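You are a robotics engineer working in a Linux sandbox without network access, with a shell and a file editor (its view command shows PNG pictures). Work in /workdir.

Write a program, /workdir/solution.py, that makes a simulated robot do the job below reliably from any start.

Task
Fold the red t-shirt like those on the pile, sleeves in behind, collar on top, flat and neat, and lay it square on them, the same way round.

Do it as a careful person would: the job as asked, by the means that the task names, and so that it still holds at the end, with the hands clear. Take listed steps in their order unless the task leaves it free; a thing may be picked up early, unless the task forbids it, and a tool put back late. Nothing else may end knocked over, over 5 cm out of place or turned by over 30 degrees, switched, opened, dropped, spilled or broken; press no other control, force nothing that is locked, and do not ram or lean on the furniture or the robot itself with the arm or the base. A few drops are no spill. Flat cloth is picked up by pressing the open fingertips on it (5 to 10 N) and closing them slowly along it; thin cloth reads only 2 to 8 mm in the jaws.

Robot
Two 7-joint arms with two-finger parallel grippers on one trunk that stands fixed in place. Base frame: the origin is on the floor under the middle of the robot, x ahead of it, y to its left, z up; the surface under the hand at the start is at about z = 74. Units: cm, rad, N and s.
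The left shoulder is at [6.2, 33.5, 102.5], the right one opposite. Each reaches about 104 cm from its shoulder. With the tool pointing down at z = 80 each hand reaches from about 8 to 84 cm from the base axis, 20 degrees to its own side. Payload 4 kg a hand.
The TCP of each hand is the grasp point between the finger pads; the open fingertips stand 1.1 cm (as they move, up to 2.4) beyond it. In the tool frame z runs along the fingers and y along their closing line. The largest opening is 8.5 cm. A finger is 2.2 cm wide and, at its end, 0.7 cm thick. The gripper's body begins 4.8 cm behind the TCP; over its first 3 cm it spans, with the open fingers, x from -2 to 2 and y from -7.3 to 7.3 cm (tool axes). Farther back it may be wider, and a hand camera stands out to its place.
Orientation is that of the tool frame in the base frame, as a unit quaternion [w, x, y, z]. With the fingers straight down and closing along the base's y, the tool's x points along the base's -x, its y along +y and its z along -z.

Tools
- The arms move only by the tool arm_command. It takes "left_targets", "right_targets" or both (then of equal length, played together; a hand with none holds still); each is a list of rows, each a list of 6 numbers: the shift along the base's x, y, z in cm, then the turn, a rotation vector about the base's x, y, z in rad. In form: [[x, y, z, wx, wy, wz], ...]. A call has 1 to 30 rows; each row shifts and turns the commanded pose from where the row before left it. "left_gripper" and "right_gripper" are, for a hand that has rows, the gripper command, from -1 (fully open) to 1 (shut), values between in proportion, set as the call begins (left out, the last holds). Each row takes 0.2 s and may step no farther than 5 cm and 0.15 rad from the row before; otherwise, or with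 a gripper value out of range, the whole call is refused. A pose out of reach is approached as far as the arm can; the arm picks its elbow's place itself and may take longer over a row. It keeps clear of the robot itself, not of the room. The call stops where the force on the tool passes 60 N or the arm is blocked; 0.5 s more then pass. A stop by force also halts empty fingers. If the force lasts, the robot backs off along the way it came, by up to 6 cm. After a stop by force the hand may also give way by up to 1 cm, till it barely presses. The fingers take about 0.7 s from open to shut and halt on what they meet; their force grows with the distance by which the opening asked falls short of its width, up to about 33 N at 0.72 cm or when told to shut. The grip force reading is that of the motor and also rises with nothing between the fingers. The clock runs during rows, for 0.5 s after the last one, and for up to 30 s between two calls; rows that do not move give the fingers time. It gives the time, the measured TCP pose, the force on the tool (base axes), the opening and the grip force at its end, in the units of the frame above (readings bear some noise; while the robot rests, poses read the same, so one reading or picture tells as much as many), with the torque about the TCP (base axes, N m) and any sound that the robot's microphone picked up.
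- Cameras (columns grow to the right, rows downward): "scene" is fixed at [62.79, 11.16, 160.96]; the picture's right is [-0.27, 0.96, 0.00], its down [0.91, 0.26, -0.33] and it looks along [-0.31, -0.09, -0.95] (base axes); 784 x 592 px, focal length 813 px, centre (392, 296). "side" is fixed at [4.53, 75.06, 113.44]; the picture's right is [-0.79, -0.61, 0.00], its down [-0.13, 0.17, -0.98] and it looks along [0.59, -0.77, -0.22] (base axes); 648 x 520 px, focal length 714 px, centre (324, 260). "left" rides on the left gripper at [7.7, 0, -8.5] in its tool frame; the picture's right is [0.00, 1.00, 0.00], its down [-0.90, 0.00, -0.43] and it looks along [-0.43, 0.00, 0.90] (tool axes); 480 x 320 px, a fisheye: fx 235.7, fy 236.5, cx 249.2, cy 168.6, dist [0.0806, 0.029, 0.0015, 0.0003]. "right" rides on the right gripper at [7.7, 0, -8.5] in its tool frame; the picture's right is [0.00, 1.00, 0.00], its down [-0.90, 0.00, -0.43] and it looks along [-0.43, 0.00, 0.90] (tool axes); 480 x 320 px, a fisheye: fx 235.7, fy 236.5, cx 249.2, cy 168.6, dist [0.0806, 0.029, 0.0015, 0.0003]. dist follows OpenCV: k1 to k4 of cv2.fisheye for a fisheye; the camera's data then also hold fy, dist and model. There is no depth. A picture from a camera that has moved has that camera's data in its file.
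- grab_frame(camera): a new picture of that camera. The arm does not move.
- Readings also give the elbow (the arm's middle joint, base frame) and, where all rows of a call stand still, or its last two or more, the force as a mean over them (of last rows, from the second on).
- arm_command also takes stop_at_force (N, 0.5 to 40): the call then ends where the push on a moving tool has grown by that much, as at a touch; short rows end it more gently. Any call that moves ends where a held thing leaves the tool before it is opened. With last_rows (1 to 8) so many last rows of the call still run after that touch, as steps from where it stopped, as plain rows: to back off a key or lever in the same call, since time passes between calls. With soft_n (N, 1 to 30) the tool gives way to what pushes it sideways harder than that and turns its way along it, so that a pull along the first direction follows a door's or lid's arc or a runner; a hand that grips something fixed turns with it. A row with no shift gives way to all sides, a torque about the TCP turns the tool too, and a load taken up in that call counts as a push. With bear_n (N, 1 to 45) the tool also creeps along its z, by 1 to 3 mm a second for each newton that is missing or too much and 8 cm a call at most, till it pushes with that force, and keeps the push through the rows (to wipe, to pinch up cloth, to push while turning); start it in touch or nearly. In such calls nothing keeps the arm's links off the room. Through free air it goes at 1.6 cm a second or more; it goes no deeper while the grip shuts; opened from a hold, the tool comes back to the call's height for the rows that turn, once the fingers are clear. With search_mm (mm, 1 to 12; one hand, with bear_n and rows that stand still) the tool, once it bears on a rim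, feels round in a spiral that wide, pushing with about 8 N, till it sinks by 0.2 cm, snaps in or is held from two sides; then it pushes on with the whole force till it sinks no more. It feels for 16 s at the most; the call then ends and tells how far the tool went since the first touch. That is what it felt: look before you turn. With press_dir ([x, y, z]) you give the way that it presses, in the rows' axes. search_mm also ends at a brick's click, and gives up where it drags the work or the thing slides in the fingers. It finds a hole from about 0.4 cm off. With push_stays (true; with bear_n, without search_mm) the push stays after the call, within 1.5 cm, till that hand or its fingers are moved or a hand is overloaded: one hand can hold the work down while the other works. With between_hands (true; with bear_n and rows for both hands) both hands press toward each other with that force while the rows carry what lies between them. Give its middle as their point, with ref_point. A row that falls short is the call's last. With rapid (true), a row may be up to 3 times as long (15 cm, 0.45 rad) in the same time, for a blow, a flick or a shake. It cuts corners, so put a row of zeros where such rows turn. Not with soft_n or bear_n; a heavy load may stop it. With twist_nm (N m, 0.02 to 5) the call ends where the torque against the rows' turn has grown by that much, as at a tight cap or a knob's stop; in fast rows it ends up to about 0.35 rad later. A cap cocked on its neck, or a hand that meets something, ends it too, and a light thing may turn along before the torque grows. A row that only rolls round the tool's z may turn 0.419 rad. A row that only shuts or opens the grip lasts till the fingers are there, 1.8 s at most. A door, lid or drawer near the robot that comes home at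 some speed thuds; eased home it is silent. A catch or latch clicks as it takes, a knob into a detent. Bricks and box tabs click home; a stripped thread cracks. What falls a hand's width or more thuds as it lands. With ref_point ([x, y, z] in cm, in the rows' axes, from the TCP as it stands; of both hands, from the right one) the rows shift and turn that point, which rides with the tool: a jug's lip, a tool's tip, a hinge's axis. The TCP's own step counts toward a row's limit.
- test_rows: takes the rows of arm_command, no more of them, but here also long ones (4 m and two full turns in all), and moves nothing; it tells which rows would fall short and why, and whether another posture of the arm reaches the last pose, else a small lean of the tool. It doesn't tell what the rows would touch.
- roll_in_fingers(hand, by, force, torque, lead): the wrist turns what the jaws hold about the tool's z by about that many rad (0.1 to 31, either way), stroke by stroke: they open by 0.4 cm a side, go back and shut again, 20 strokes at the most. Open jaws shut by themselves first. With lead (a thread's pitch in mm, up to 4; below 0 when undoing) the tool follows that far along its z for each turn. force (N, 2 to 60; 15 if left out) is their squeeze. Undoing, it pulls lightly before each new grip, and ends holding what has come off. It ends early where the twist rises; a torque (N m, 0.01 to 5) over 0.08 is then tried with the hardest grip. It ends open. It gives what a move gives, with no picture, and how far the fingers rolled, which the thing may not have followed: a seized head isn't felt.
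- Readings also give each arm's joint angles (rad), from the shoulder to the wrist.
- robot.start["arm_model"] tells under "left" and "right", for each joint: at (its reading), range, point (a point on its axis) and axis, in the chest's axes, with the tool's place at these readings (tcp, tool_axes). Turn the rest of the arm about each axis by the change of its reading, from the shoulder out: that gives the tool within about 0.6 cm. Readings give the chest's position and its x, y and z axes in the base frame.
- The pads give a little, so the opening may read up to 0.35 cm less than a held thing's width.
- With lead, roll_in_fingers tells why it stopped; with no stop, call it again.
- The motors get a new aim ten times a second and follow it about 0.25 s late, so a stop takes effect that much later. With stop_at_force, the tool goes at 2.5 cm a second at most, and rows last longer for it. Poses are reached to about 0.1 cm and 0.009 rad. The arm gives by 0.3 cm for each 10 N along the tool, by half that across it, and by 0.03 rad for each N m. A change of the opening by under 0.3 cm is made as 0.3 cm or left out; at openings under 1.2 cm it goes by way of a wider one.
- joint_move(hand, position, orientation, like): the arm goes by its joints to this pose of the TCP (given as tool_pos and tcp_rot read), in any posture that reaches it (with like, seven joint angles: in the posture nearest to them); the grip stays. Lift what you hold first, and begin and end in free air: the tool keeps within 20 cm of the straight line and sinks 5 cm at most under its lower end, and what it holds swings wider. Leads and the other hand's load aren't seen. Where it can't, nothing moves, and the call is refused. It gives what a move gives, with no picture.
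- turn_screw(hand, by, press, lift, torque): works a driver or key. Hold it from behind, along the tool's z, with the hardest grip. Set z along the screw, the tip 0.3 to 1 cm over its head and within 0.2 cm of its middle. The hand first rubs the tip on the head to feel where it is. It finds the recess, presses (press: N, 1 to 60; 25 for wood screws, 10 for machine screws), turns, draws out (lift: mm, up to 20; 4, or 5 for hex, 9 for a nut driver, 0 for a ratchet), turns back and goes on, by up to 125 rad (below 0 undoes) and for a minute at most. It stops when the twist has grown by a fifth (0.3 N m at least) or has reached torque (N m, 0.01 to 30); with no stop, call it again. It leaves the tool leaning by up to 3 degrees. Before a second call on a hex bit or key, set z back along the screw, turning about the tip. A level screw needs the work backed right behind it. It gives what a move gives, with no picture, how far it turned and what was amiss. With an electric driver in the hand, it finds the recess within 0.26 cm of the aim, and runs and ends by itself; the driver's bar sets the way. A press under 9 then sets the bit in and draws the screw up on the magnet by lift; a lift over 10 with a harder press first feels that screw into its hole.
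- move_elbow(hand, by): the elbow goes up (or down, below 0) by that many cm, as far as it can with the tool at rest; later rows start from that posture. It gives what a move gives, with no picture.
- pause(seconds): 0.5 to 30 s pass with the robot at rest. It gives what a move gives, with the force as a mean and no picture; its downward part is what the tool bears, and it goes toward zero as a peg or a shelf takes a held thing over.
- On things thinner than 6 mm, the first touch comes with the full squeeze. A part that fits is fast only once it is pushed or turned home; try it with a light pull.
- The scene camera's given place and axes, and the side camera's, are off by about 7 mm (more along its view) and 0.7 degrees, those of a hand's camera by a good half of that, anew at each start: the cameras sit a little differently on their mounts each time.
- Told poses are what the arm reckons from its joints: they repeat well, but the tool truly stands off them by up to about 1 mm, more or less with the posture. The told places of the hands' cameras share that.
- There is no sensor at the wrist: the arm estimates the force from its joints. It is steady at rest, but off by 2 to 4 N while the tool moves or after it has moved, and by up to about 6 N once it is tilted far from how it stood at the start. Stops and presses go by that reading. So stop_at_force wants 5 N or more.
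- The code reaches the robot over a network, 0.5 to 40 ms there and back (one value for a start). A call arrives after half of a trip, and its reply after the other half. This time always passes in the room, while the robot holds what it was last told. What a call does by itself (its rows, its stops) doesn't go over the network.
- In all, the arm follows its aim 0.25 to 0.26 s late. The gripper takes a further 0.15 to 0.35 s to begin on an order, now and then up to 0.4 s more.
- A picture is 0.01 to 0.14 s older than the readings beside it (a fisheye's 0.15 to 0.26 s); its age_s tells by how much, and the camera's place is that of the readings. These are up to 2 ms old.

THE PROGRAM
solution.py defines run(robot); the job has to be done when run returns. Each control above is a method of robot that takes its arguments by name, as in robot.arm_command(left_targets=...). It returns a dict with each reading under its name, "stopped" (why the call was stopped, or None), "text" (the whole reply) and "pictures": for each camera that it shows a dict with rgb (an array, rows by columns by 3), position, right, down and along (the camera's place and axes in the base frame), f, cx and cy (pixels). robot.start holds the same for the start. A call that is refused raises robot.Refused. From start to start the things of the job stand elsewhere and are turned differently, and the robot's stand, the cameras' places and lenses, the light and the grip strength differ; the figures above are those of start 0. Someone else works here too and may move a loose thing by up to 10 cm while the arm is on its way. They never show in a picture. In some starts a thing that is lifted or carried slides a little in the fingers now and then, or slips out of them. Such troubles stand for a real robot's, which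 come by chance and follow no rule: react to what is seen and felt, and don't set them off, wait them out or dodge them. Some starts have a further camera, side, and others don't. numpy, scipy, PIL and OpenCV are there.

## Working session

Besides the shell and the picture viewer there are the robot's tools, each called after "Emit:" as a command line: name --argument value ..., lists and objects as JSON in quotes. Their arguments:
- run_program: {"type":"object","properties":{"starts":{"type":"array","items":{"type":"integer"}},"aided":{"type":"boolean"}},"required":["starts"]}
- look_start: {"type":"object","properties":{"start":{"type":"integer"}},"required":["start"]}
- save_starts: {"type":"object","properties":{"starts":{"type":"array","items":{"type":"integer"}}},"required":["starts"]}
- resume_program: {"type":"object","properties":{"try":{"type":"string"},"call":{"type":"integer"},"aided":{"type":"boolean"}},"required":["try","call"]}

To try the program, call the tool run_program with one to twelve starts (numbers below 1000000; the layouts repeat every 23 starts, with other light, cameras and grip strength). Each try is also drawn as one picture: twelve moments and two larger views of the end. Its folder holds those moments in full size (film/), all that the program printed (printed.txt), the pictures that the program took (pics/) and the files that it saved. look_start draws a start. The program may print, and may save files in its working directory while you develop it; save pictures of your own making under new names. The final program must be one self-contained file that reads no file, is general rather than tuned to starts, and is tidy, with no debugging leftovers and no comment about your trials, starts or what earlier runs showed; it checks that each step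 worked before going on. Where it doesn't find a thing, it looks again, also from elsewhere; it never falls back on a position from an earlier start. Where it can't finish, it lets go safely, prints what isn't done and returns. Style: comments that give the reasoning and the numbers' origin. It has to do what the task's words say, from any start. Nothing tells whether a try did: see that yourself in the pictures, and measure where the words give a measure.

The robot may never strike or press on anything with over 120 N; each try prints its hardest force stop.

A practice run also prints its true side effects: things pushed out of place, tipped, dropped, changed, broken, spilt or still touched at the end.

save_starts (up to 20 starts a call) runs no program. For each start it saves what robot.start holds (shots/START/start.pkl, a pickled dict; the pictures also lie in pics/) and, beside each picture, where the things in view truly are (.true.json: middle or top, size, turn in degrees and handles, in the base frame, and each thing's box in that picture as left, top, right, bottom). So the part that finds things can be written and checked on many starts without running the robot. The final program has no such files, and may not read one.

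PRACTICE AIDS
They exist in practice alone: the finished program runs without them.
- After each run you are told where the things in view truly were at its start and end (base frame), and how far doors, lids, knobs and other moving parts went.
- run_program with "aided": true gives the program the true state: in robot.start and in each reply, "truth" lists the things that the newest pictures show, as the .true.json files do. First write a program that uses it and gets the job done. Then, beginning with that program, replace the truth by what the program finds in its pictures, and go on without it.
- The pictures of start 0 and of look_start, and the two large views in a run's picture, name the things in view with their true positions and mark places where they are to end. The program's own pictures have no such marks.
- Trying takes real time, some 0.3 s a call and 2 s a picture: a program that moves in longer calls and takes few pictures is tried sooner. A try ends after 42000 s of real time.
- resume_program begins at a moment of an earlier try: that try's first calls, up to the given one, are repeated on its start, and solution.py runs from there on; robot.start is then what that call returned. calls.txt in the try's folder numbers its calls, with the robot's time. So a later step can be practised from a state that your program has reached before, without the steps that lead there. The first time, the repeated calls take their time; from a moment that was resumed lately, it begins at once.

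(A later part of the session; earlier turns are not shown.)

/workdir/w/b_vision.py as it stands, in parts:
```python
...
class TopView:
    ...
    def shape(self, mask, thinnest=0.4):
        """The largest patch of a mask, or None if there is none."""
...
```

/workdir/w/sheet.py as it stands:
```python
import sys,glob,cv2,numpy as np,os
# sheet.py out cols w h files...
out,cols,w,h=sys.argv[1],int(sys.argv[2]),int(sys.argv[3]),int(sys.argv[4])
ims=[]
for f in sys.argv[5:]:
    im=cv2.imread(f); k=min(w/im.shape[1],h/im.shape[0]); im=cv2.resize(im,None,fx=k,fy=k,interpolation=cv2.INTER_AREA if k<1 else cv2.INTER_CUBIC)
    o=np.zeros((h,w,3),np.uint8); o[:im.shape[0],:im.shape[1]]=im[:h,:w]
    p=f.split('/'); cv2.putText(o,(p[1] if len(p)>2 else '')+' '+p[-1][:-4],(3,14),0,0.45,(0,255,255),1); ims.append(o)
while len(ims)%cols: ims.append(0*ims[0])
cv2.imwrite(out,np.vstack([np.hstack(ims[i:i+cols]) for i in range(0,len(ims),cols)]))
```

View /workdir/w/s.png

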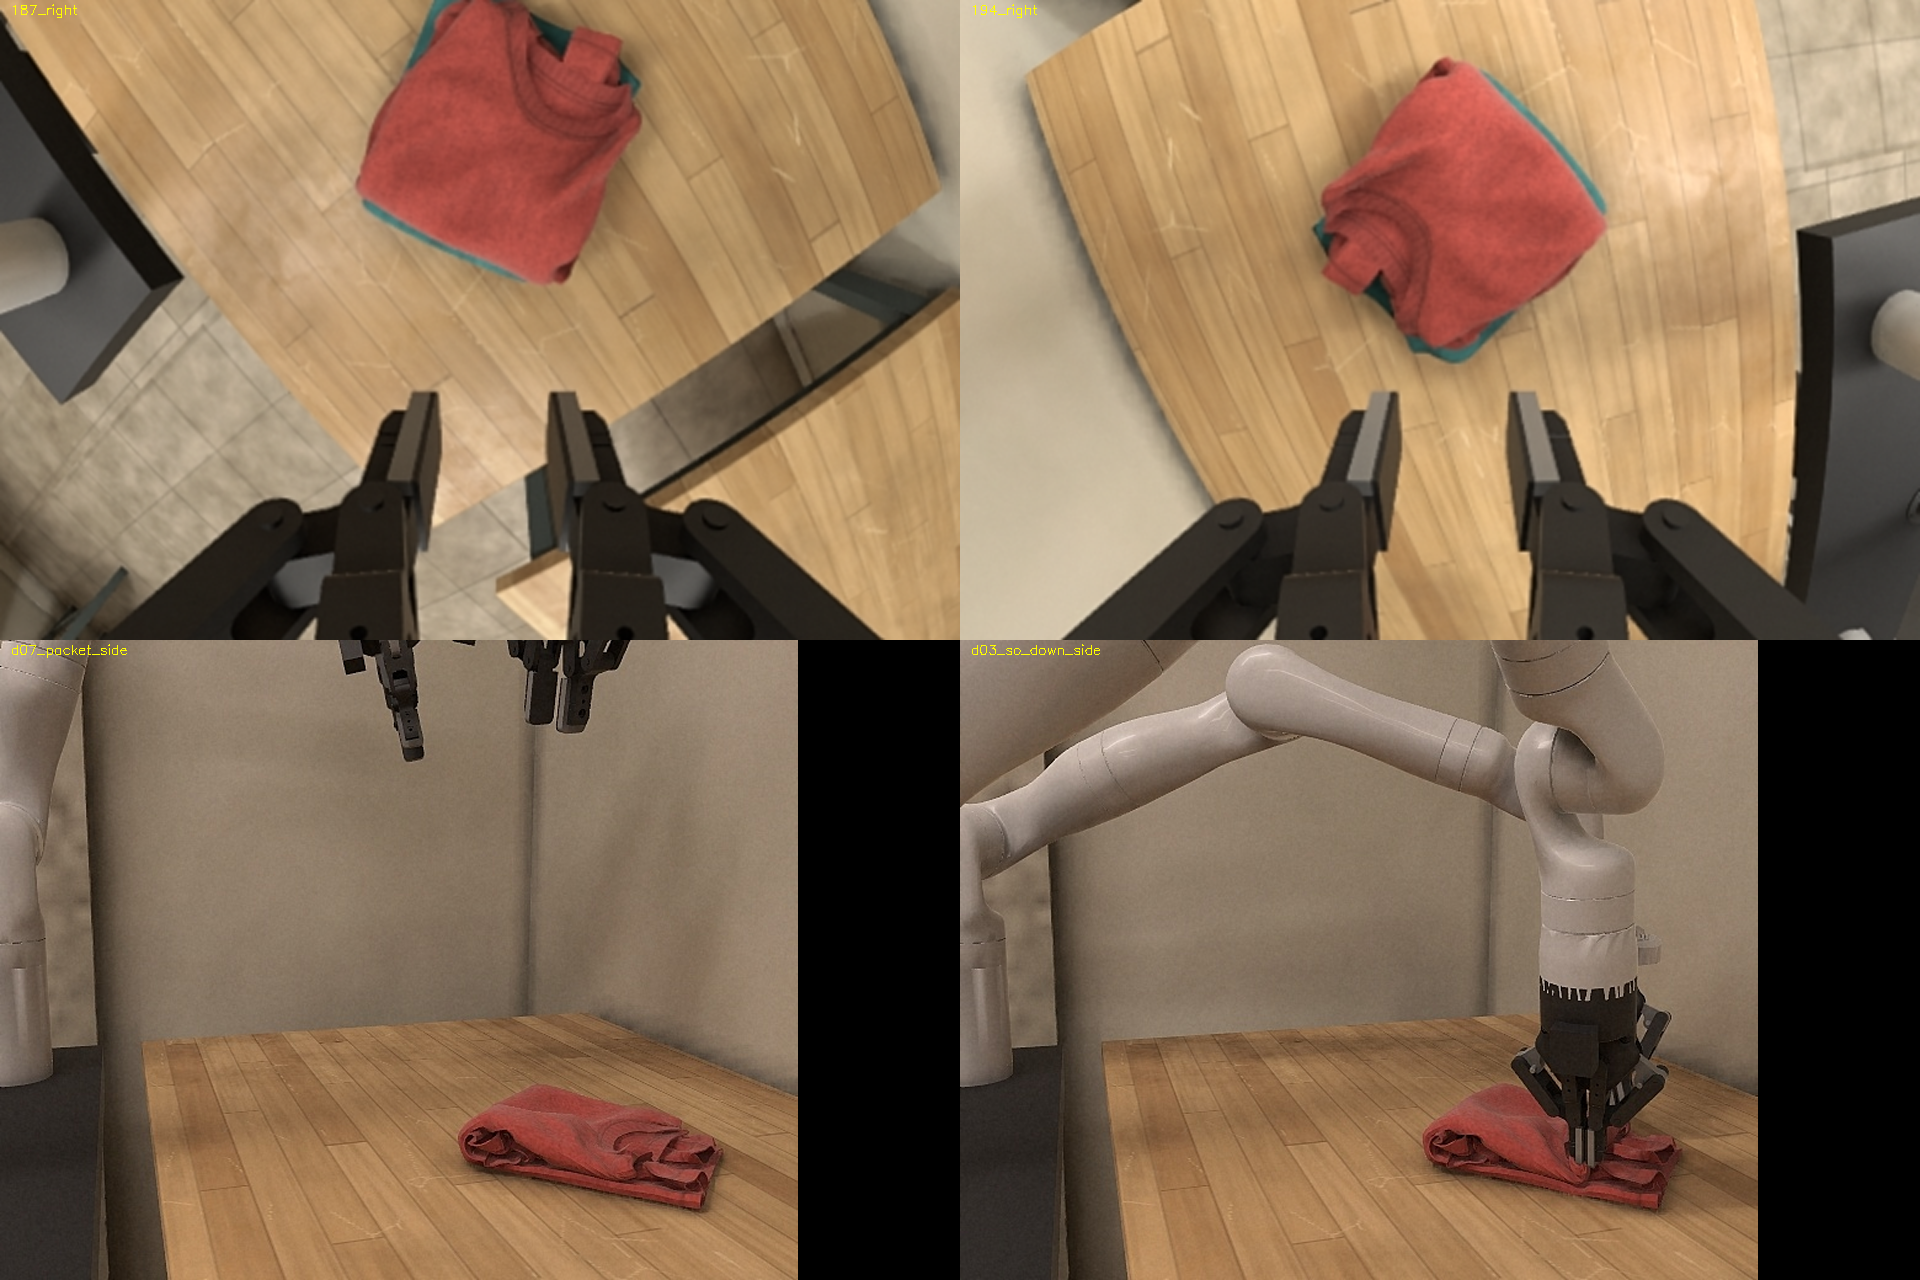

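```bash
cd /workdir/runs; for k in 7 8 10 16 21; do echo $k; ls 012_start$k | grep '^d' | tr '\n' ' '; echo; done
```

```text
7
d01_survey.png d02_pile.png d03_shirt.png d04_pinch.png d05_pinch.png d06_shirt.png d07_pinch.png d08_shirt.png d09_pinch.png d10_shirt.png d11_neck.png d12_pinch.png d13_shirt.png d14_place_scene.jpg d15_place_side.jpg d16_pinch.png d17_shirt.png d18_place_scene.jpg d19_place_side.jpg d20_pinch.png 
8
d01_survey.png d02_pile.png d03_shirt.png d04_pinch.png d05_pinch.png d06_shirt.png d07_pinch.png d08_shirt.png d09_pinch.png d10_shirt.png d11_neck.png d12_pinch.png d13_shirt.png d14_place_scene.jpg d15_place_side.jpg d16_pinch.png d17_shirt.png d18_place_scene.jpg d19_place_side.jpg d20_pinch.png 
10
d01_survey.png d02_pile.png d03_shirt.png d04_pinch.png d05_pinch.png d06_shirt.png d07_pinch.png d08_shirt.png d09_pinch.png d10_shirt.png d11_neck.png d12_pinch.png d13_shirt.png d14_place_scene.jpg d15_place_side.jpg d16_pinch.png d17_shirt.png d18_place_scene.jpg d19_place_side.jpg d20_pinch.png 
16
d01_survey.png d02_pile.png d03_shirt.png d04_pinch.png d05_pinch.png d06_shirt.png d07_pinch.png d08_shirt.png d09_pinch.png d10_shirt.png d11_neck.png d12_pinch.png d13_shirt.png d14_place_scene.jpg d15_place_side.jpg d16_pinch.png d17_shirt.png d18_place_scene.jpg d19_place_side.jpg d20_pinch.png d21_shirt.png d22_place_scene.jpg d23_place_side.jpg d24_pile.png d25_pinch.png 
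21
d01_survey.png d02_pile.png d03_shirt.png d04_pinch.png d05_pinch.png d06_shirt.png d07_pinch.png d08_shirt.png d09_pinch.png d10_shirt.png d11_neck.png d12_pinch.png d13_shirt.png d14_place_scene.jpg d15_place_side.jpg d16_pinch.png d17_shirt.png d18_place_scene.jpg d19_place_side.jpg d20_pinch.png 
```

```bash
cd /workdir/runs; f=""; for d in d10_shirt.png d14_place_scene.jpg d18_place_scene.jpg d19_place_side.jpg; do for k in 7 8 10 16 21; do f="$f 012_start$k/$d"; done; done; python3 ../w/sheet.py ../w/s.png 5 400 330 $f; for k in 7 8 10 16 21; do grep -h '= place' 012_start$k/log.txt | head -3 | cut -c1-420; done
```

```text
   = place [61.07, 5.93, -0.74] misfit 0.36 widths [30.4, 31.6, 32.1, 32.0] ends [-21.44, 22.0] sleeves [19.32, -19.86] front 2.31 TRUTH c[[86.4, 3.5, 74.8], [67.2, -19.4, 74.2], [41.9, -1.0, 74.1], [67.3, 24.9, 74.1]] n[45.9, 19.9, 74.2] open 0.92 top 77.9
   = place [60.89, 5.56, -0.71] misfit 0.23 edges [[10.9, 15.3], [9.3, 15.4], [8.0, 15.3], [7.4, 19.0], [7.2, 13.9]] TRUTH c[[80.7, -0.6, 75.0], [67.2, -19.5, 74.2], [42.0, -1.0, 74.1], [57.4, 16.5, 75.2]] n[46.3, 19.9, 74.2] open 0.69 top 77.6
   = place [60.74, 4.78, -0.6] misfit 0.88 edges [[9.5, 8.3], [8.6, 8.3], [8.4, 6.2], [8.8, 6.2], [9.4, 4.0]] TRUTH c[[80.8, -0.7, 74.9], [69.6, -14.7, 74.2], [47.5, 8.5, 75.3], [57.5, 15.9, 75.2]] n[46.4, 19.0, 74.2] open 0.46 top 77.8
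   = place [55.74, 7.59, -0.7] misfit 0.5 widths [32.1, 32.5, 32.4, 32.8] ends [-20.99, 21.95] sleeves [22.62, -20.08] front 3.13 TRUTH c[[82.6, 5.9, 74.3], [63.1, -18.4, 74.2], [37.5, 1.8, 74.1], [62.0, 29.2, 74.1]] n[40.5, 20.7, 74.2] open 0.94 top 76.9
   = place [56.15, 7.19, -0.7] misfit 0.3 edges [[6.9, 14.8], [7.3, 15.3], [8.3, 15.5], [8.1, 19.7], [7.9, 14.2]] TRUTH c[[76.1, -0.4, 75.6], [64.1, -17.8, 74.2], [37.8, 1.7, 74.1], [47.3, 10.0, 75.2]] n[41.4, 20.9, 74.2] open 0.68 top 77.6
   = place [55.44, 6.07, -0.64] misfit 0.76 edges [[6.2, 9.4], [7.5, 8.9], [8.8, 8.1], [8.9, 6.7], [8.9, 5.9]] TRUTH c[[75.6, -1.1, 75.6], [66.6, -13.5, 75.2], [42.1, 9.1, 75.5], [46.8, 9.4, 75.2]] n[40.4, 19.8, 74.2] open 0.47 top 77.8
   = place [50.74, 0.15, -0.82] misfit 0.43 widths [30.7, 31.7, 31.9, 32.3] ends [-21.88, 22.15] sleeves [20.31, -24.63] front 3.38 TRUTH c[[75.9, -5.6, 74.3], [54.9, -26.5, 74.2], [25.0, -8.1, 74.7], [55.9, 17.6, 74.1]] n[36.5, 15.1, 74.2] open 0.96 top 76.6
   = place [50.89, 0.11, -0.78] misfit 0.21 edges [[7.5, 15.2], [8.6, 15.3], [8.5, 15.3], [8.7, 23.2], [9.1, 15.1]] TRUTH c[[69.4, -10.0, 75.4], [55.9, -25.9, 74.2], [25.7, -8.2, 74.8], [46.2, 8.0, 75.4]] n[37.3, 15.3, 74.2] open 0.73 top 77.4
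   = place [50.44, -0.96, -0.8] misfit 0.51 edges [[7.7, 8.1], [8.7, 8.0], [8.7, 8.2], [8.4, 8.3], [8.5, 8.1]] TRUTH c[[68.4, -11.7, 75.9], [62.4, -19.3, 76.4], [41.6, 8.5, 76.5], [46.7, 7.7, 76.0]] n[36.4, 14.2, 74.2] open 0.5 top 79.3
   = place [51.33, 0.33, -0.83] misfit 0.27 widths [29.9, 31.0, 31.3, 31.7] ends [-21.72, 21.85] sleeves [22.08, -20.6] front 3.5 TRUTH c[[77.5, -5.3, 74.5], [53.9, -25.8, 75.1], [33.5, -2.7, 74.1], [59.2, 21.5, 75.4]] n[37.2, 15.3, 74.2] open 0.95 top 76.9
   = place [51.52, 0.41, -0.79] misfit 0.22 edges [[8.0, 15.0], [8.8, 15.2], [9.2, 15.6], [9.0, 19.2], [9.3, 14.9]] TRUTH c[[71.4, -9.2, 75.5], [55.2, -25.5, 75.1], [33.9, -2.9, 74.1], [41.8, 5.8, 76.3]] n[37.7, 15.4, 74.2] open 0.72 top 77.7
   = place [51.19, -0.37, -0.81] misfit 0.39 edges [[7.4, 8.4], [8.5, 8.3], [8.9, 8.6], [8.5, 8.7], [8.5, 8.4]] TRUTH c[[69.1, -12.2, 76.1], [59.0, -20.6, 75.4], [40.3, 4.4, 75.3], [41.8, 4.5, 74.8]] n[36.9, 14.3, 74.2] open 0.5 top 77.6
   = place [51.7, 2.96, 0.77] misfit 0.56 widths [31.6, 31.9, 32.3, 32.5] ends [-20.93, 21.9] sleeves [19.01, -24.25] front 4.38 TRUTH c[[55.4, 28.1, 75.0], [78.4, 6.7, 74.7], [60.4, -22.0, 74.9], [36.1, 11.5, 74.1]] n[37.0, -10.3, 74.2] open 0.92 top 77.2
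   = place [51.37, 3.52, 0.76] misfit 0.28 edges [[7.9, 15.3], [8.4, 15.3], [8.8, 15.5], [8.9, 23.8], [8.2, 13.5]] TRUTH c[[59.9, 23.4, 76.0], [77.9, 7.8, 74.4], [59.4, -21.6, 74.9], [38.3, 3.7, 75.2]] n[36.0, -9.5, 74.2] open 0.72 top 77.9
   = place [51.96, 3.22, 0.73] misfit 0.59 edges [[6.9, 8.4], [8.1, 8.8], [8.3, 8.6], [8.5, 8.8], [7.0, 8.7]] TRUTH c[[61.3, 22.0, 76.4], [71.8, 13.3, 76.9], [42.1, -4.3, 76.1], [39.5, 2.7, 74.4]] n[37.1, -10.6, 74.2] open 0.48 top 77.9
```

View /workdir/w/s.png

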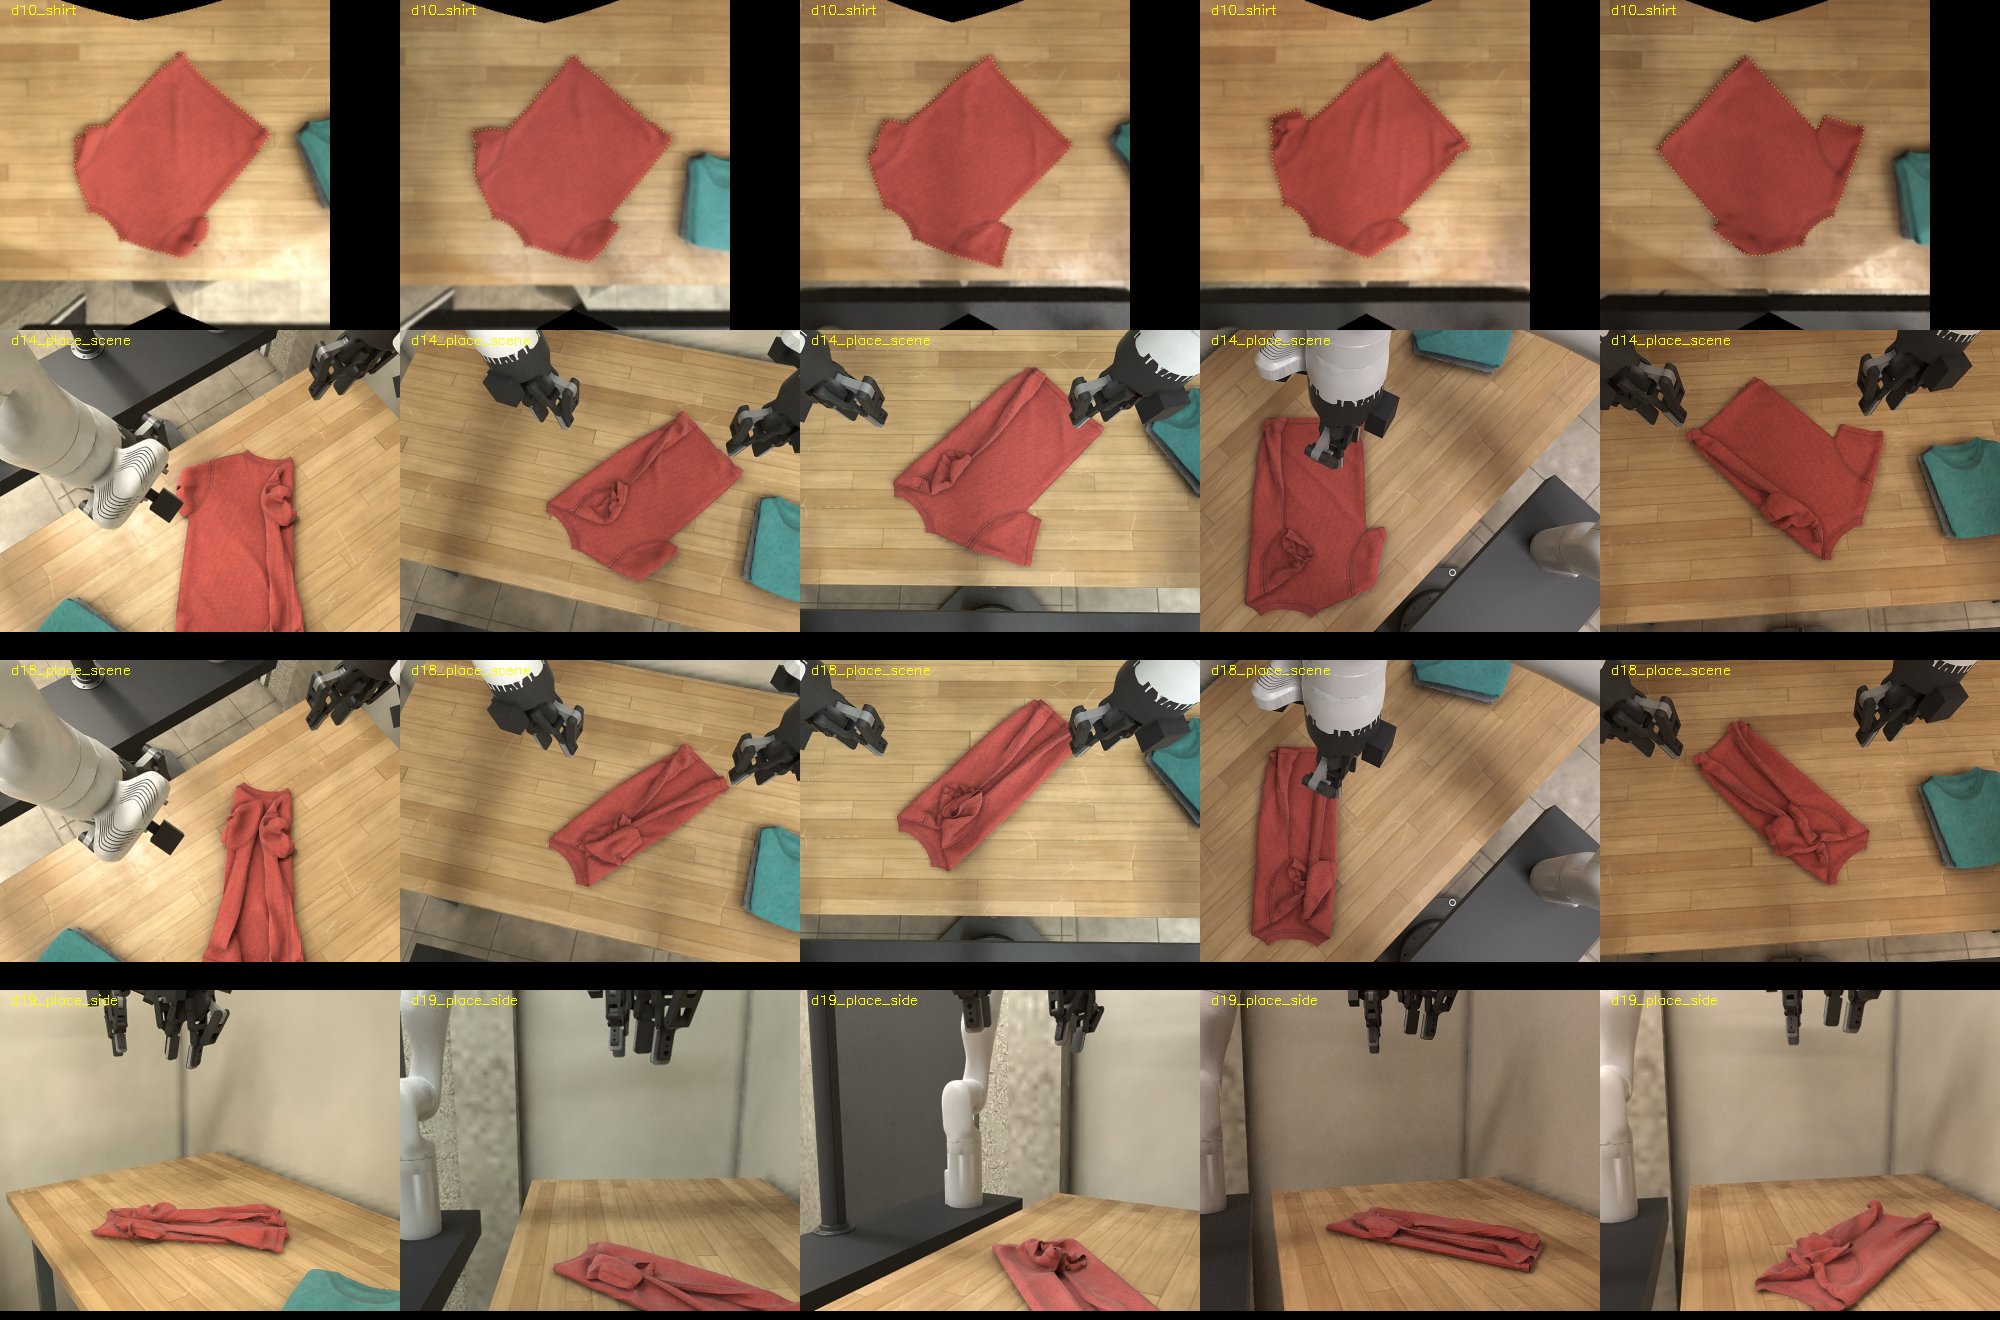

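```bash
cd /workdir/runs; grep -h MISHAP 01[012]_start*/log.txt | sort | uniq -c; for d in 012_start*; do echo $d $(grep -h 'unmoved' $d/log.txt | awk '{printf "%s ", $2}') ; grep -h '^pile' $d/log.txt | cut -c1-120; done; cat ../w/mock2.py; cat ../w/mock3.py
```

```text
      3     LOG('MISHAP',m); print('mishap',m); job.let_go()
      3 MISHAP out of reach
      1 MISHAP stopped in row 18 (left hand): the force on the tool passed its limit at 62 N (the readings are from after the stop); the commanded pose is now the measured one
      1 MISHAP stopped in row 19 (left hand): the force on the tool passed its limit at 64 N (the readings are from after the stop); the commanded pose is now the measured one
      3 MISHAP the hem did not come free
      1 MISHAP the left hand holds no cloth
      2 MISHAP the right hand holds no cloth
012_start10 0.0 0.0 0.0 0.0 0.0 0.0 0.0 0.0 0.0 0.0 0.0 0.0
pile [52.83, -47.6, 0.6] 21.79 17.89 misfit 0.15 sure 1.95 err [-0.19, 0.02] 0.59
012_start15 0.0 0.0 0.0 0.0 0.0 0.0 0.0 0.0 0.0 0.0 0.0 0.0
pile [43.38, -25.88, 0.15] 21.73 17.86 misfit 0.17 sure 1.84 err [-0.22, 0.05] 0.74
012_start16 0.0 0.0 0.0 0.0 0.0 0.0 0.0 0.0 0.0 0.0 0.0 0.0 0.0 0.0
pile [54.64, -57.41, 0.51] 21.71 17.78 misfit 0.16 sure 1.92 err [-0.15, 0.07] 1.03
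pile [54.7, -57.39, 0.5] 21.67 18.0 misfit 0.14 sure 1.95 err [-0.08, 0.05] 0.79
012_start17 0.0 0.0 0.0 0.0 0.0 0.0 0.0 0.0 0.0 0.0 0.0 0.0
pile [52.04, -29.18, 0.36] 21.64 17.9 misfit 0.15 sure 1.95 err [-0.14, 0.07] 0.42
012_start18 0.0 0.0 0.0 0.0 0.0 0.0 0.0 0.0 0.0 0.0 0.0 0.0
pile [58.72, -37.43, 0.52] 21.72 17.83 misfit 0.16 sure 1.82 err [-0.07, 0.23] 1.05
012_start20 0.0 0.0 0.0 0.0 0.0 0.0 0.0 0.0 0.0 0.0 0.0 0.0 0.0 0.0
pile [58.39, -35.38, 0.3] 21.56 17.76 misfit 0.17 sure 1.82 err [-0.12, -0.05] 1.25
012_start21 0.0 0.0 0.0 0.0 0.0 0.0 0.0 0.0 0.0 0.0 0.0 0.0
pile [44.78, -38.8, 0.13] 21.91 18.02 misfit 0.16 sure 1.91 err [-0.3, 0.14] -0.72
012_start3 0.0 0.0 0.0 0.0 0.0 0.0 0.0 0.0 0.0 0.0 0.0 0.0
pile [47.41, -30.59, -0.03] 21.67 17.8 misfit 0.17 sure 1.83 err [-0.09, 0.11] 0.15
012_start6 0.0 0.0 0.0 0.0 0.0 0.0 0.0 0.0 0.0 0.0 0.0 0.0
pile [48.1, -31.24, 0.51] 21.79 17.77 misfit 0.15 sure 2.06 err [-0.1, 0.01] 0.34
012_start7 0.0 0.0 0.0 0.0 0.0 0.0 0.0 0.0 0.0 0.0 0.0 0.0
pile [61.3, -37.29, 0.38] 21.89 17.94 misfit 0.15 sure 2.05 err [-0.03, -0.08] 0.98
012_start8 0.0 0.0 0.0 0.0 0.0 0.0 0.0 0.0 0.0 0.0 0.0 0.0
pile [46.81, -29.53, -0.11] 21.7 18.04 misfit 0.15 sure 2.02 err [-0.41, 0.12] -0.23
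012_start9 0.0 0.0 0.0 0.0 0.0 0.0 0.0 0.0 0.0 0.0 0.0 0.0
pile [52.97, -34.59, -0.21] 21.83 17.89 misfit 0.16 sure 2.0 err [-0.15, 0.08] 0.23
"""stand-in robot with a drawn scene, for catching coding, reach and clearance errors"""
import pickle,json,sys,os,numpy as np,cv2,runpy
from scipy.spatial.transform import Rotation as Rot
SH={'left':np.array([6.2,33.4,102.5]),'right':np.array([6.2,-33.4,102.5])}
U=lambda a:np.array([np.cos(a),np.sin(a)])
def pl(p,pts): pts=np.array(pts,float); return p[:2]+pts[:,:1]*U(p[2])+pts[:,1:]*U(p[2]+np.pi/2)
def sym(h): return h+[(a,-b) for a,b in h[::-1]]
FLAT=sym([(-21.5,0),(-21.5,15.3),(3.5,15.3),(2.5,19.5),(9.8,23),(17.3,13),(20.3,6.4),(21.5,5.3),(19.9,0)])
PILE=sym([(-11,0),(-11,8.9),(8.8,8.9),(9.8,6.2),(11,5.1),(9.4,0)])
cc,rr=np.meshgrid(np.arange(480.),np.arange(320.)); a=(cc-249.2)/235.7; b=(rr-168.6)/236.5; td=np.hypot(a,b)+1e-9
T=np.linspace(0,1.4,500); th=np.interp(td,T*(1+.0806*T**2+.029*T**4+.0015*T**6+.0003*T**8),T)
RAY=np.dstack([np.sin(th)*a/td,np.sin(th)*b/td,np.cos(th)])
def segd(a,b,c,d):
    t=np.linspace(0,1,12)[:,None]; return np.linalg.norm((a+(b-a)*t)[:,None]-(c+(d-c)*t)[None],axis=-1).min()
class Robot:
    class Refused(Exception): pass
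    def __init__(s,n):
        s.start=pickle.load(open(f'/workdir/shots/{n}/start.pkl','rb')); s.r=dict(s.start); s.r['text']='time'; s.g={'left':8.5,'right':8.5}
        f=f'/workdir/w/scenes/{n}.pkl'
        if os.path.exists(f): d=pickle.load(open(f,'rb')); s.hull,s.pile,s.red=d['hull'],d['pile'],d['heap']
        else: s.hull=np.array([(27,-73),(97,-73),(97,63),(27,63)]); s.pile=np.array([47.5,-30.7,-.03]); s.red=pl(np.array([51,-1,0.]),[(10,-10),(3,12),(-11,3),(-6,-8)])
        s.stage=0; s.worst={}; s.shut={}; s.awake=0; s.last=-9; s.start['truth']=s.truth(); s.start['pictures']={}; s.pose=None; s.high=np.zeros(2)
    def truth(s): return [dict(name='red t-shirt',own_corners=[[0,0,0]]*4,neck=[0,0,0],lies_open=0,top_z=0),dict(name='folded teal t-shirt',centre=s.pile[:2].tolist(),yaw=np.degrees(s.pile[2])-90)]
    def joint_move(s,hand,position,orientation,like):
        s.r=dict(s.r); s.r[hand+'_tool_pos']=position; s.r[hand+'_tcp_rot']=orientation; s.r[hand+'_joint angles']=like; return s.r
    def note(s,k,v):
        if v>s.worst.get(k,(-1e9,))[0]: s.worst[k]=(round(float(v),2),s.stage,s.r['time'])
    def limbs(s,h,p,M):
        z=M.as_matrix()[:,2]; w=p-30.95*z; d=w-SH[h]; L=np.linalg.norm(d); s.note('stretch',L); s.note('-near',-L)
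        a=np.arccos(np.clip((L*L+31.45**2-42.1**2)/(2*L*31.45),-1,1)); u=d/L; v=np.array([0,0,1.])-u*u[2]; v/=np.linalg.norm(v)
        fore=u*np.cos(a)-v*np.sin(a); s.note('j6',np.arccos(fore@z))
        ax=np.cross(fore,z); x0=np.cross(z,ax); x=M.as_matrix()[:,0]
        if s.r['time']>8 and np.linalg.norm(ax)>.3: s.note('j7',abs(np.arctan2(np.cross(x0,x)@z,x0@x)))
        for q in ((7.7+2,0,-8.5),(0,6.5,-5.5),(0,-6.5,-5.5)):
            q=p+M.apply(q); s.note('-low',74-q[2])
        c=p+M.apply((8,0,-9)); hull=np.float32(s.hull)
        for q in (c,p):
            if q[0]>60 or q[1]>45: s.note('outside',-cv2.pointPolygonTest(hull,(float(q[0]),float(q[1])),True))
        return [(p-4*z,w),(w,w-31.45*fore),(p-9*z,c-M.apply((3,0,0)))]
    def arm_command(s,**a):
        r=dict(s.r); r['stopped']=None; P={}; hs=[h for h in SH if h+'_targets' in a]; n=len(a[hs[0]+'_targets']); json.dumps(a)
        for h in SH: q=r[h+'_tcp_rot']; P[h]=[np.array(r[h+'_tool_pos'],float),Rot.from_quat(q[1:]+q[:1])]
        opened=[]
        for h in hs:
            assert len(a[h+'_targets'])==n<=30
            if h+'_gripper' in a:
                assert -1<=a[h+'_gripper']<=1; w=(1-a[h+'_gripper'])*4.25
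                if w==0 and P[h][0][2]<82: s.shut[h]=P[h][0][:2]+2.4*P[h][1].apply((0,0,1))[:2]
                elif w>0 and h in s.shut: opened.append(h)
                r[h+'_gripper_width']=w if w>0 else .3
        if len(opened)==2: s.released({h:P[h][0][:2]+2.4*P[h][1].apply((0,0,1))[:2] for h in SH})
        for h in opened: del s.shut[h]
        for i in range(n):
            for h in hs:
                w=a[h+'_targets'][i]; k=3 if a.get('rapid') else 1; assert np.linalg.norm(w[:3])<=5*k and np.linalg.norm(w[3:])<=.15*k
                P[h]=[P[h][0]+w[:3],Rot.from_rotvec(w[3:])*P[h][1]]
                if 'stop_at_force' in a:
                    top=78.2 if np.linalg.norm(P[h][0][:2]-s.pile[:2])<9 else 74
                    if P[h][0][2]<top+2.4: P[h][0][2]=top+2.4; r['stopped']='touch'
                elif n==1 and abs(w[2]+.4)<1e-3: P[h][0][2]+=.4
            if len(s.shut)==2 and P['left'][0][2]>100: s.high=(P['left'][0][:2]+P['right'][0][:2])/2
            A,B=(s.limbs(h,*P[h]) for h in SH); s.note('-gap',-min(segd(*x,*y) for x in A for y in B))
            if r['stopped']: break
        for h in SH:
            q=P[h][1].as_quat().tolist(); r[h+'_tool_pos']=P[h][0].tolist(); r[h+'_tcp_rot']=q[3:]+q[:3]; r[h+'_elbow']=s.limbs(h,*P[h])[1][1].tolist()
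        if len(s.shut)==1 and s.stage==0:
            h=next(iter(s.shut)); p=P[h][0][:2]; d=p-np.array(s.r[h+'_tool_pos'][:2])
            if 84<P[h][0][2]<88 and 4<np.linalg.norm(d)<12: s.red=pl(np.r_[p,np.arctan2(d[1],d[0])],[(0,0),(-30,7),(-42,2),(-30,-7)])
        for h in SH: r[h+'_force']=[0,0,33*max(0,(78.2 if np.linalg.norm(P[h][0][:2]-s.pile[:2])<9 else 74)+2.4-P[h][0][2])]
        dt=.5+.2*n; r['time']=round(r['time']+dt,1)
        if s.shut: s.last=r['time']; s.awake+=dt
        s.r=r; return r
    def released(s,P):
        m=(P['left']+P['right'])/2; d=P['left']-P['right']; t=np.arctan2(d[1],d[0])-np.pi/2; s.stage+=1; s.awake+=2.5
        way=np.sign((m-s.high)@U(t))
        if s.stage==1: s.red=pl(np.r_[m,t],[(4,22),(0,17),(1,-20),(-1,-23),(-22,-8),(-22,-12),(-32,-11),(-25,13)])
        if s.stage==2: s.red=pl(np.r_[m,t],np.array(sym([(2,0),(2,22),(-4,16),(-27,15),(-27,0)]))*(way,1))
        if s.stage==3: s.under=way<0; s.pose=np.r_[m-19.8*way*U(t),t]; s.local=np.array(FLAT)*(-way,1); s.red=pl(s.pose,s.local)
        if s.stage in (4,5):
            v0,v1=((x-s.pose[:2])@U(s.pose[2]+np.pi/2) for x in (np.mean(list(s.shut.values()),0),m))
            s.local[:,1]=np.minimum(s.local[:,1],9) if v0>0 else np.maximum(s.local[:,1],-9); s.red=pl(s.pose,s.local)
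        if s.stage==6:
            if s.under: s.stage=7; s.red=pl(np.r_[m+10*U(t),t],PILE); return
            way=np.sign((m-np.mean(list(s.shut.values()),0))@U(t)); s.red=pl(np.r_[m-6.5*way*U(t),t],np.array(PILE)*(way,1))
        if s.stage==7: s.red=pl(np.r_[m-6.2*U(t),t],PILE)
    def grab_frame(s,camera):
        h=camera; q=s.r[h+'_tcp_rot']; M=Rot.from_quat(q[1:]+q[:1]); pos=s.r[h+'_tool_pos']+M.apply((7.7,0,-8.5))
        ax=M.apply([(0,1,0),(-.903,0,-.43),(-.43,0,.903)]); ray=RAY@ax; im=np.full((320,480,3),(150,145,130),np.uint8)
        for poly,z,col in ((s.hull,74,(200,160,110)),(pl(s.pile,PILE),77.2,(60,140,130)),(s.red,79 if s.stage>=7 else 74.4,(170,65,60))):
            m=np.zeros((2400,2400),np.uint8); cv2.fillPoly(m,[np.int32(np.array(poly)*10+1200)],1)
            t=(z-pos[2])/np.minimum(ray[...,2],-1e-3); xy=np.int32(np.clip((pos[:2]+ray[...,:2]*t[...,None])*10+1200,0,2399)); im[m[xy[...,1],xy[...,0]]>0]=col
        im=np.uint8(np.clip(im+np.random.randn(320,480,3)*3,0,255))
        return {'truth':s.truth(),'pictures':{h:dict(rgb=im,position=pos.tolist(),right=ax[0].tolist(),down=ax[1].tolist(),along=ax[2].tolist(),f=235.7,fy=236.5,cx=249.2,cy=168.6,dist=[.0806,.029,.0015,.0003],model='fisheye')}}
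if __name__=='__main__':
    for n in sys.argv[1:]:
        d=f'/tmp/mock/{n}'; os.system(f'rm -rf {d}; mkdir -p {d}'); os.chdir(d)
        r=Robot(int(n)); runpy.run_path('/workdir/solution.py')['run'](r); print(n,'st',r.stage,'aw',round(r.awake),*[f'{k}={v[0]}@{v[1]}' for k,v in r.worst.items()],*[l[6:].strip().replace(' ','') for l in open('log.txt') if l.startswith('place')],flush=True)
import sys,os,runpy,numpy as np
sys.path.insert(0,'/workdir/w'); import mock2 as M
n,stage=int(sys.argv[1]),int(sys.argv[2]); pose=np.array([float(x) for x in sys.argv[3:6]])
os.system('rm -rf /tmp/mock/r; mkdir -p /tmp/mock/r'); os.chdir('/tmp/mock/r')
r=M.Robot(n); r.stage=stage; r.under=False; r.pose=pose; r.local=np.array(M.FLAT)*(-1,1)
if stage==5: r.local[:,1]=r.local[:,1].clip(-9,9)
r.red=M.pl(pose,r.local if stage<6 else M.PILE)
g=r.grab_frame
r.grab_frame=lambda camera: (lambda o:{'truth':o['truth'],'pictures':{camera:o['pictures']['left']}})(g('left')) if camera in('scene','side') else g(camera)
runpy.run_path('/workdir/solution.py')['run'](r); print(r.worst)
```

```bash
cd /workdir; cat > w/t8.py <<'E'
import cv2,numpy as np
for k,near,place in ((10,None,(50.74,0.15,-0.82)),(21,None,(51.7,2.96,0.77))):
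    log=open(f'runs/012_start{k}/log.txt').read().split('\n')
    i=[n for n,l in enumerate(log) if l.startswith('## lay_by_hem')][0]
    pl=[l for l in log[i:] if l.startswith('place')][0]; near=np.array(eval(pl[6:pl.index(']')+1]))[:2]
    im=cv2.imread(f'runs/012_start{k}/d10_shirt.png'); n=im.shape[0]
    m=(im[...,0]==0)&(im[...,1]==255)&(im[...,2]==255); r,c=np.nonzero(m)
    xy=near-40+0.2*np.c_[n-1-r,n-1-c]; d=xy-place[:2]; a=place[2]
    u=d@[np.cos(a),np.sin(a)]; v=d@[-np.sin(a),np.cos(a)]
    s=(v<-12)&(u<2); o=np.argsort(np.arctan2(u[s]+9,-v[s]-10))
    print(k,np.c_[u[s],v[s]][o].round(1).tolist())
E
python3 w/t8.py
```

```text
10 [[-18.5, -12.4], [-18.1, -13.4], [-17.8, -14.3], [-17.2, -15.1], [-16.7, -16.1], [-16.3, -16.8], [-15.7, -17.6], [-15.2, -18.6], [-14.6, -19.4], [-14.0, -20.2], [-13.4, -21.0], [-13.0, -21.7], [-12.5, -22.7], [-12.1, -23.7], [-11.3, -24.4], [-11.0, -24.6], [-10.1, -24.2], [-9.4, -23.7], [-8.5, -23.1], [-7.6, -22.7], [-6.7, -22.1], [-5.8, -21.6], [-5.1, -21.2], [-4.1, -20.7], [-3.1, -20.3], [-2.9, -19.4], [-3.0, -18.4], [-3.5, -17.4], [-3.7, -16.5], [-2.7, -16.0], [-1.8, -16.0], [-0.7, -15.9], [0.1, -15.9], [1.3, -15.9]]
21 [[-17.4, -12.0], [-17.1, -12.9], [-16.7, -13.9], [-16.1, -14.7], [-15.8, -15.6], [-15.3, -16.5], [-14.9, -17.5], [-14.5, -18.2], [-14.0, -19.2], [-13.5, -20.1], [-13.2, -20.9], [-12.6, -21.7], [-12.1, -22.7], [-11.6, -23.6], [-10.8, -24.3], [-9.9, -24.1], [-9.2, -23.4], [-8.3, -22.8], [-7.5, -22.2], [-6.6, -21.9], [-5.7, -21.5], [-4.8, -20.9], [-4.0, -20.6], [-3.0, -20.2], [-2.4, -19.3], [-2.6, -18.3], [-2.7, -17.3], [-3.0, -16.5], [-2.6, -15.8], [-1.6, -15.6], [-0.5, -15.6], [0.3, -15.6], [1.5, -15.6]]
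```

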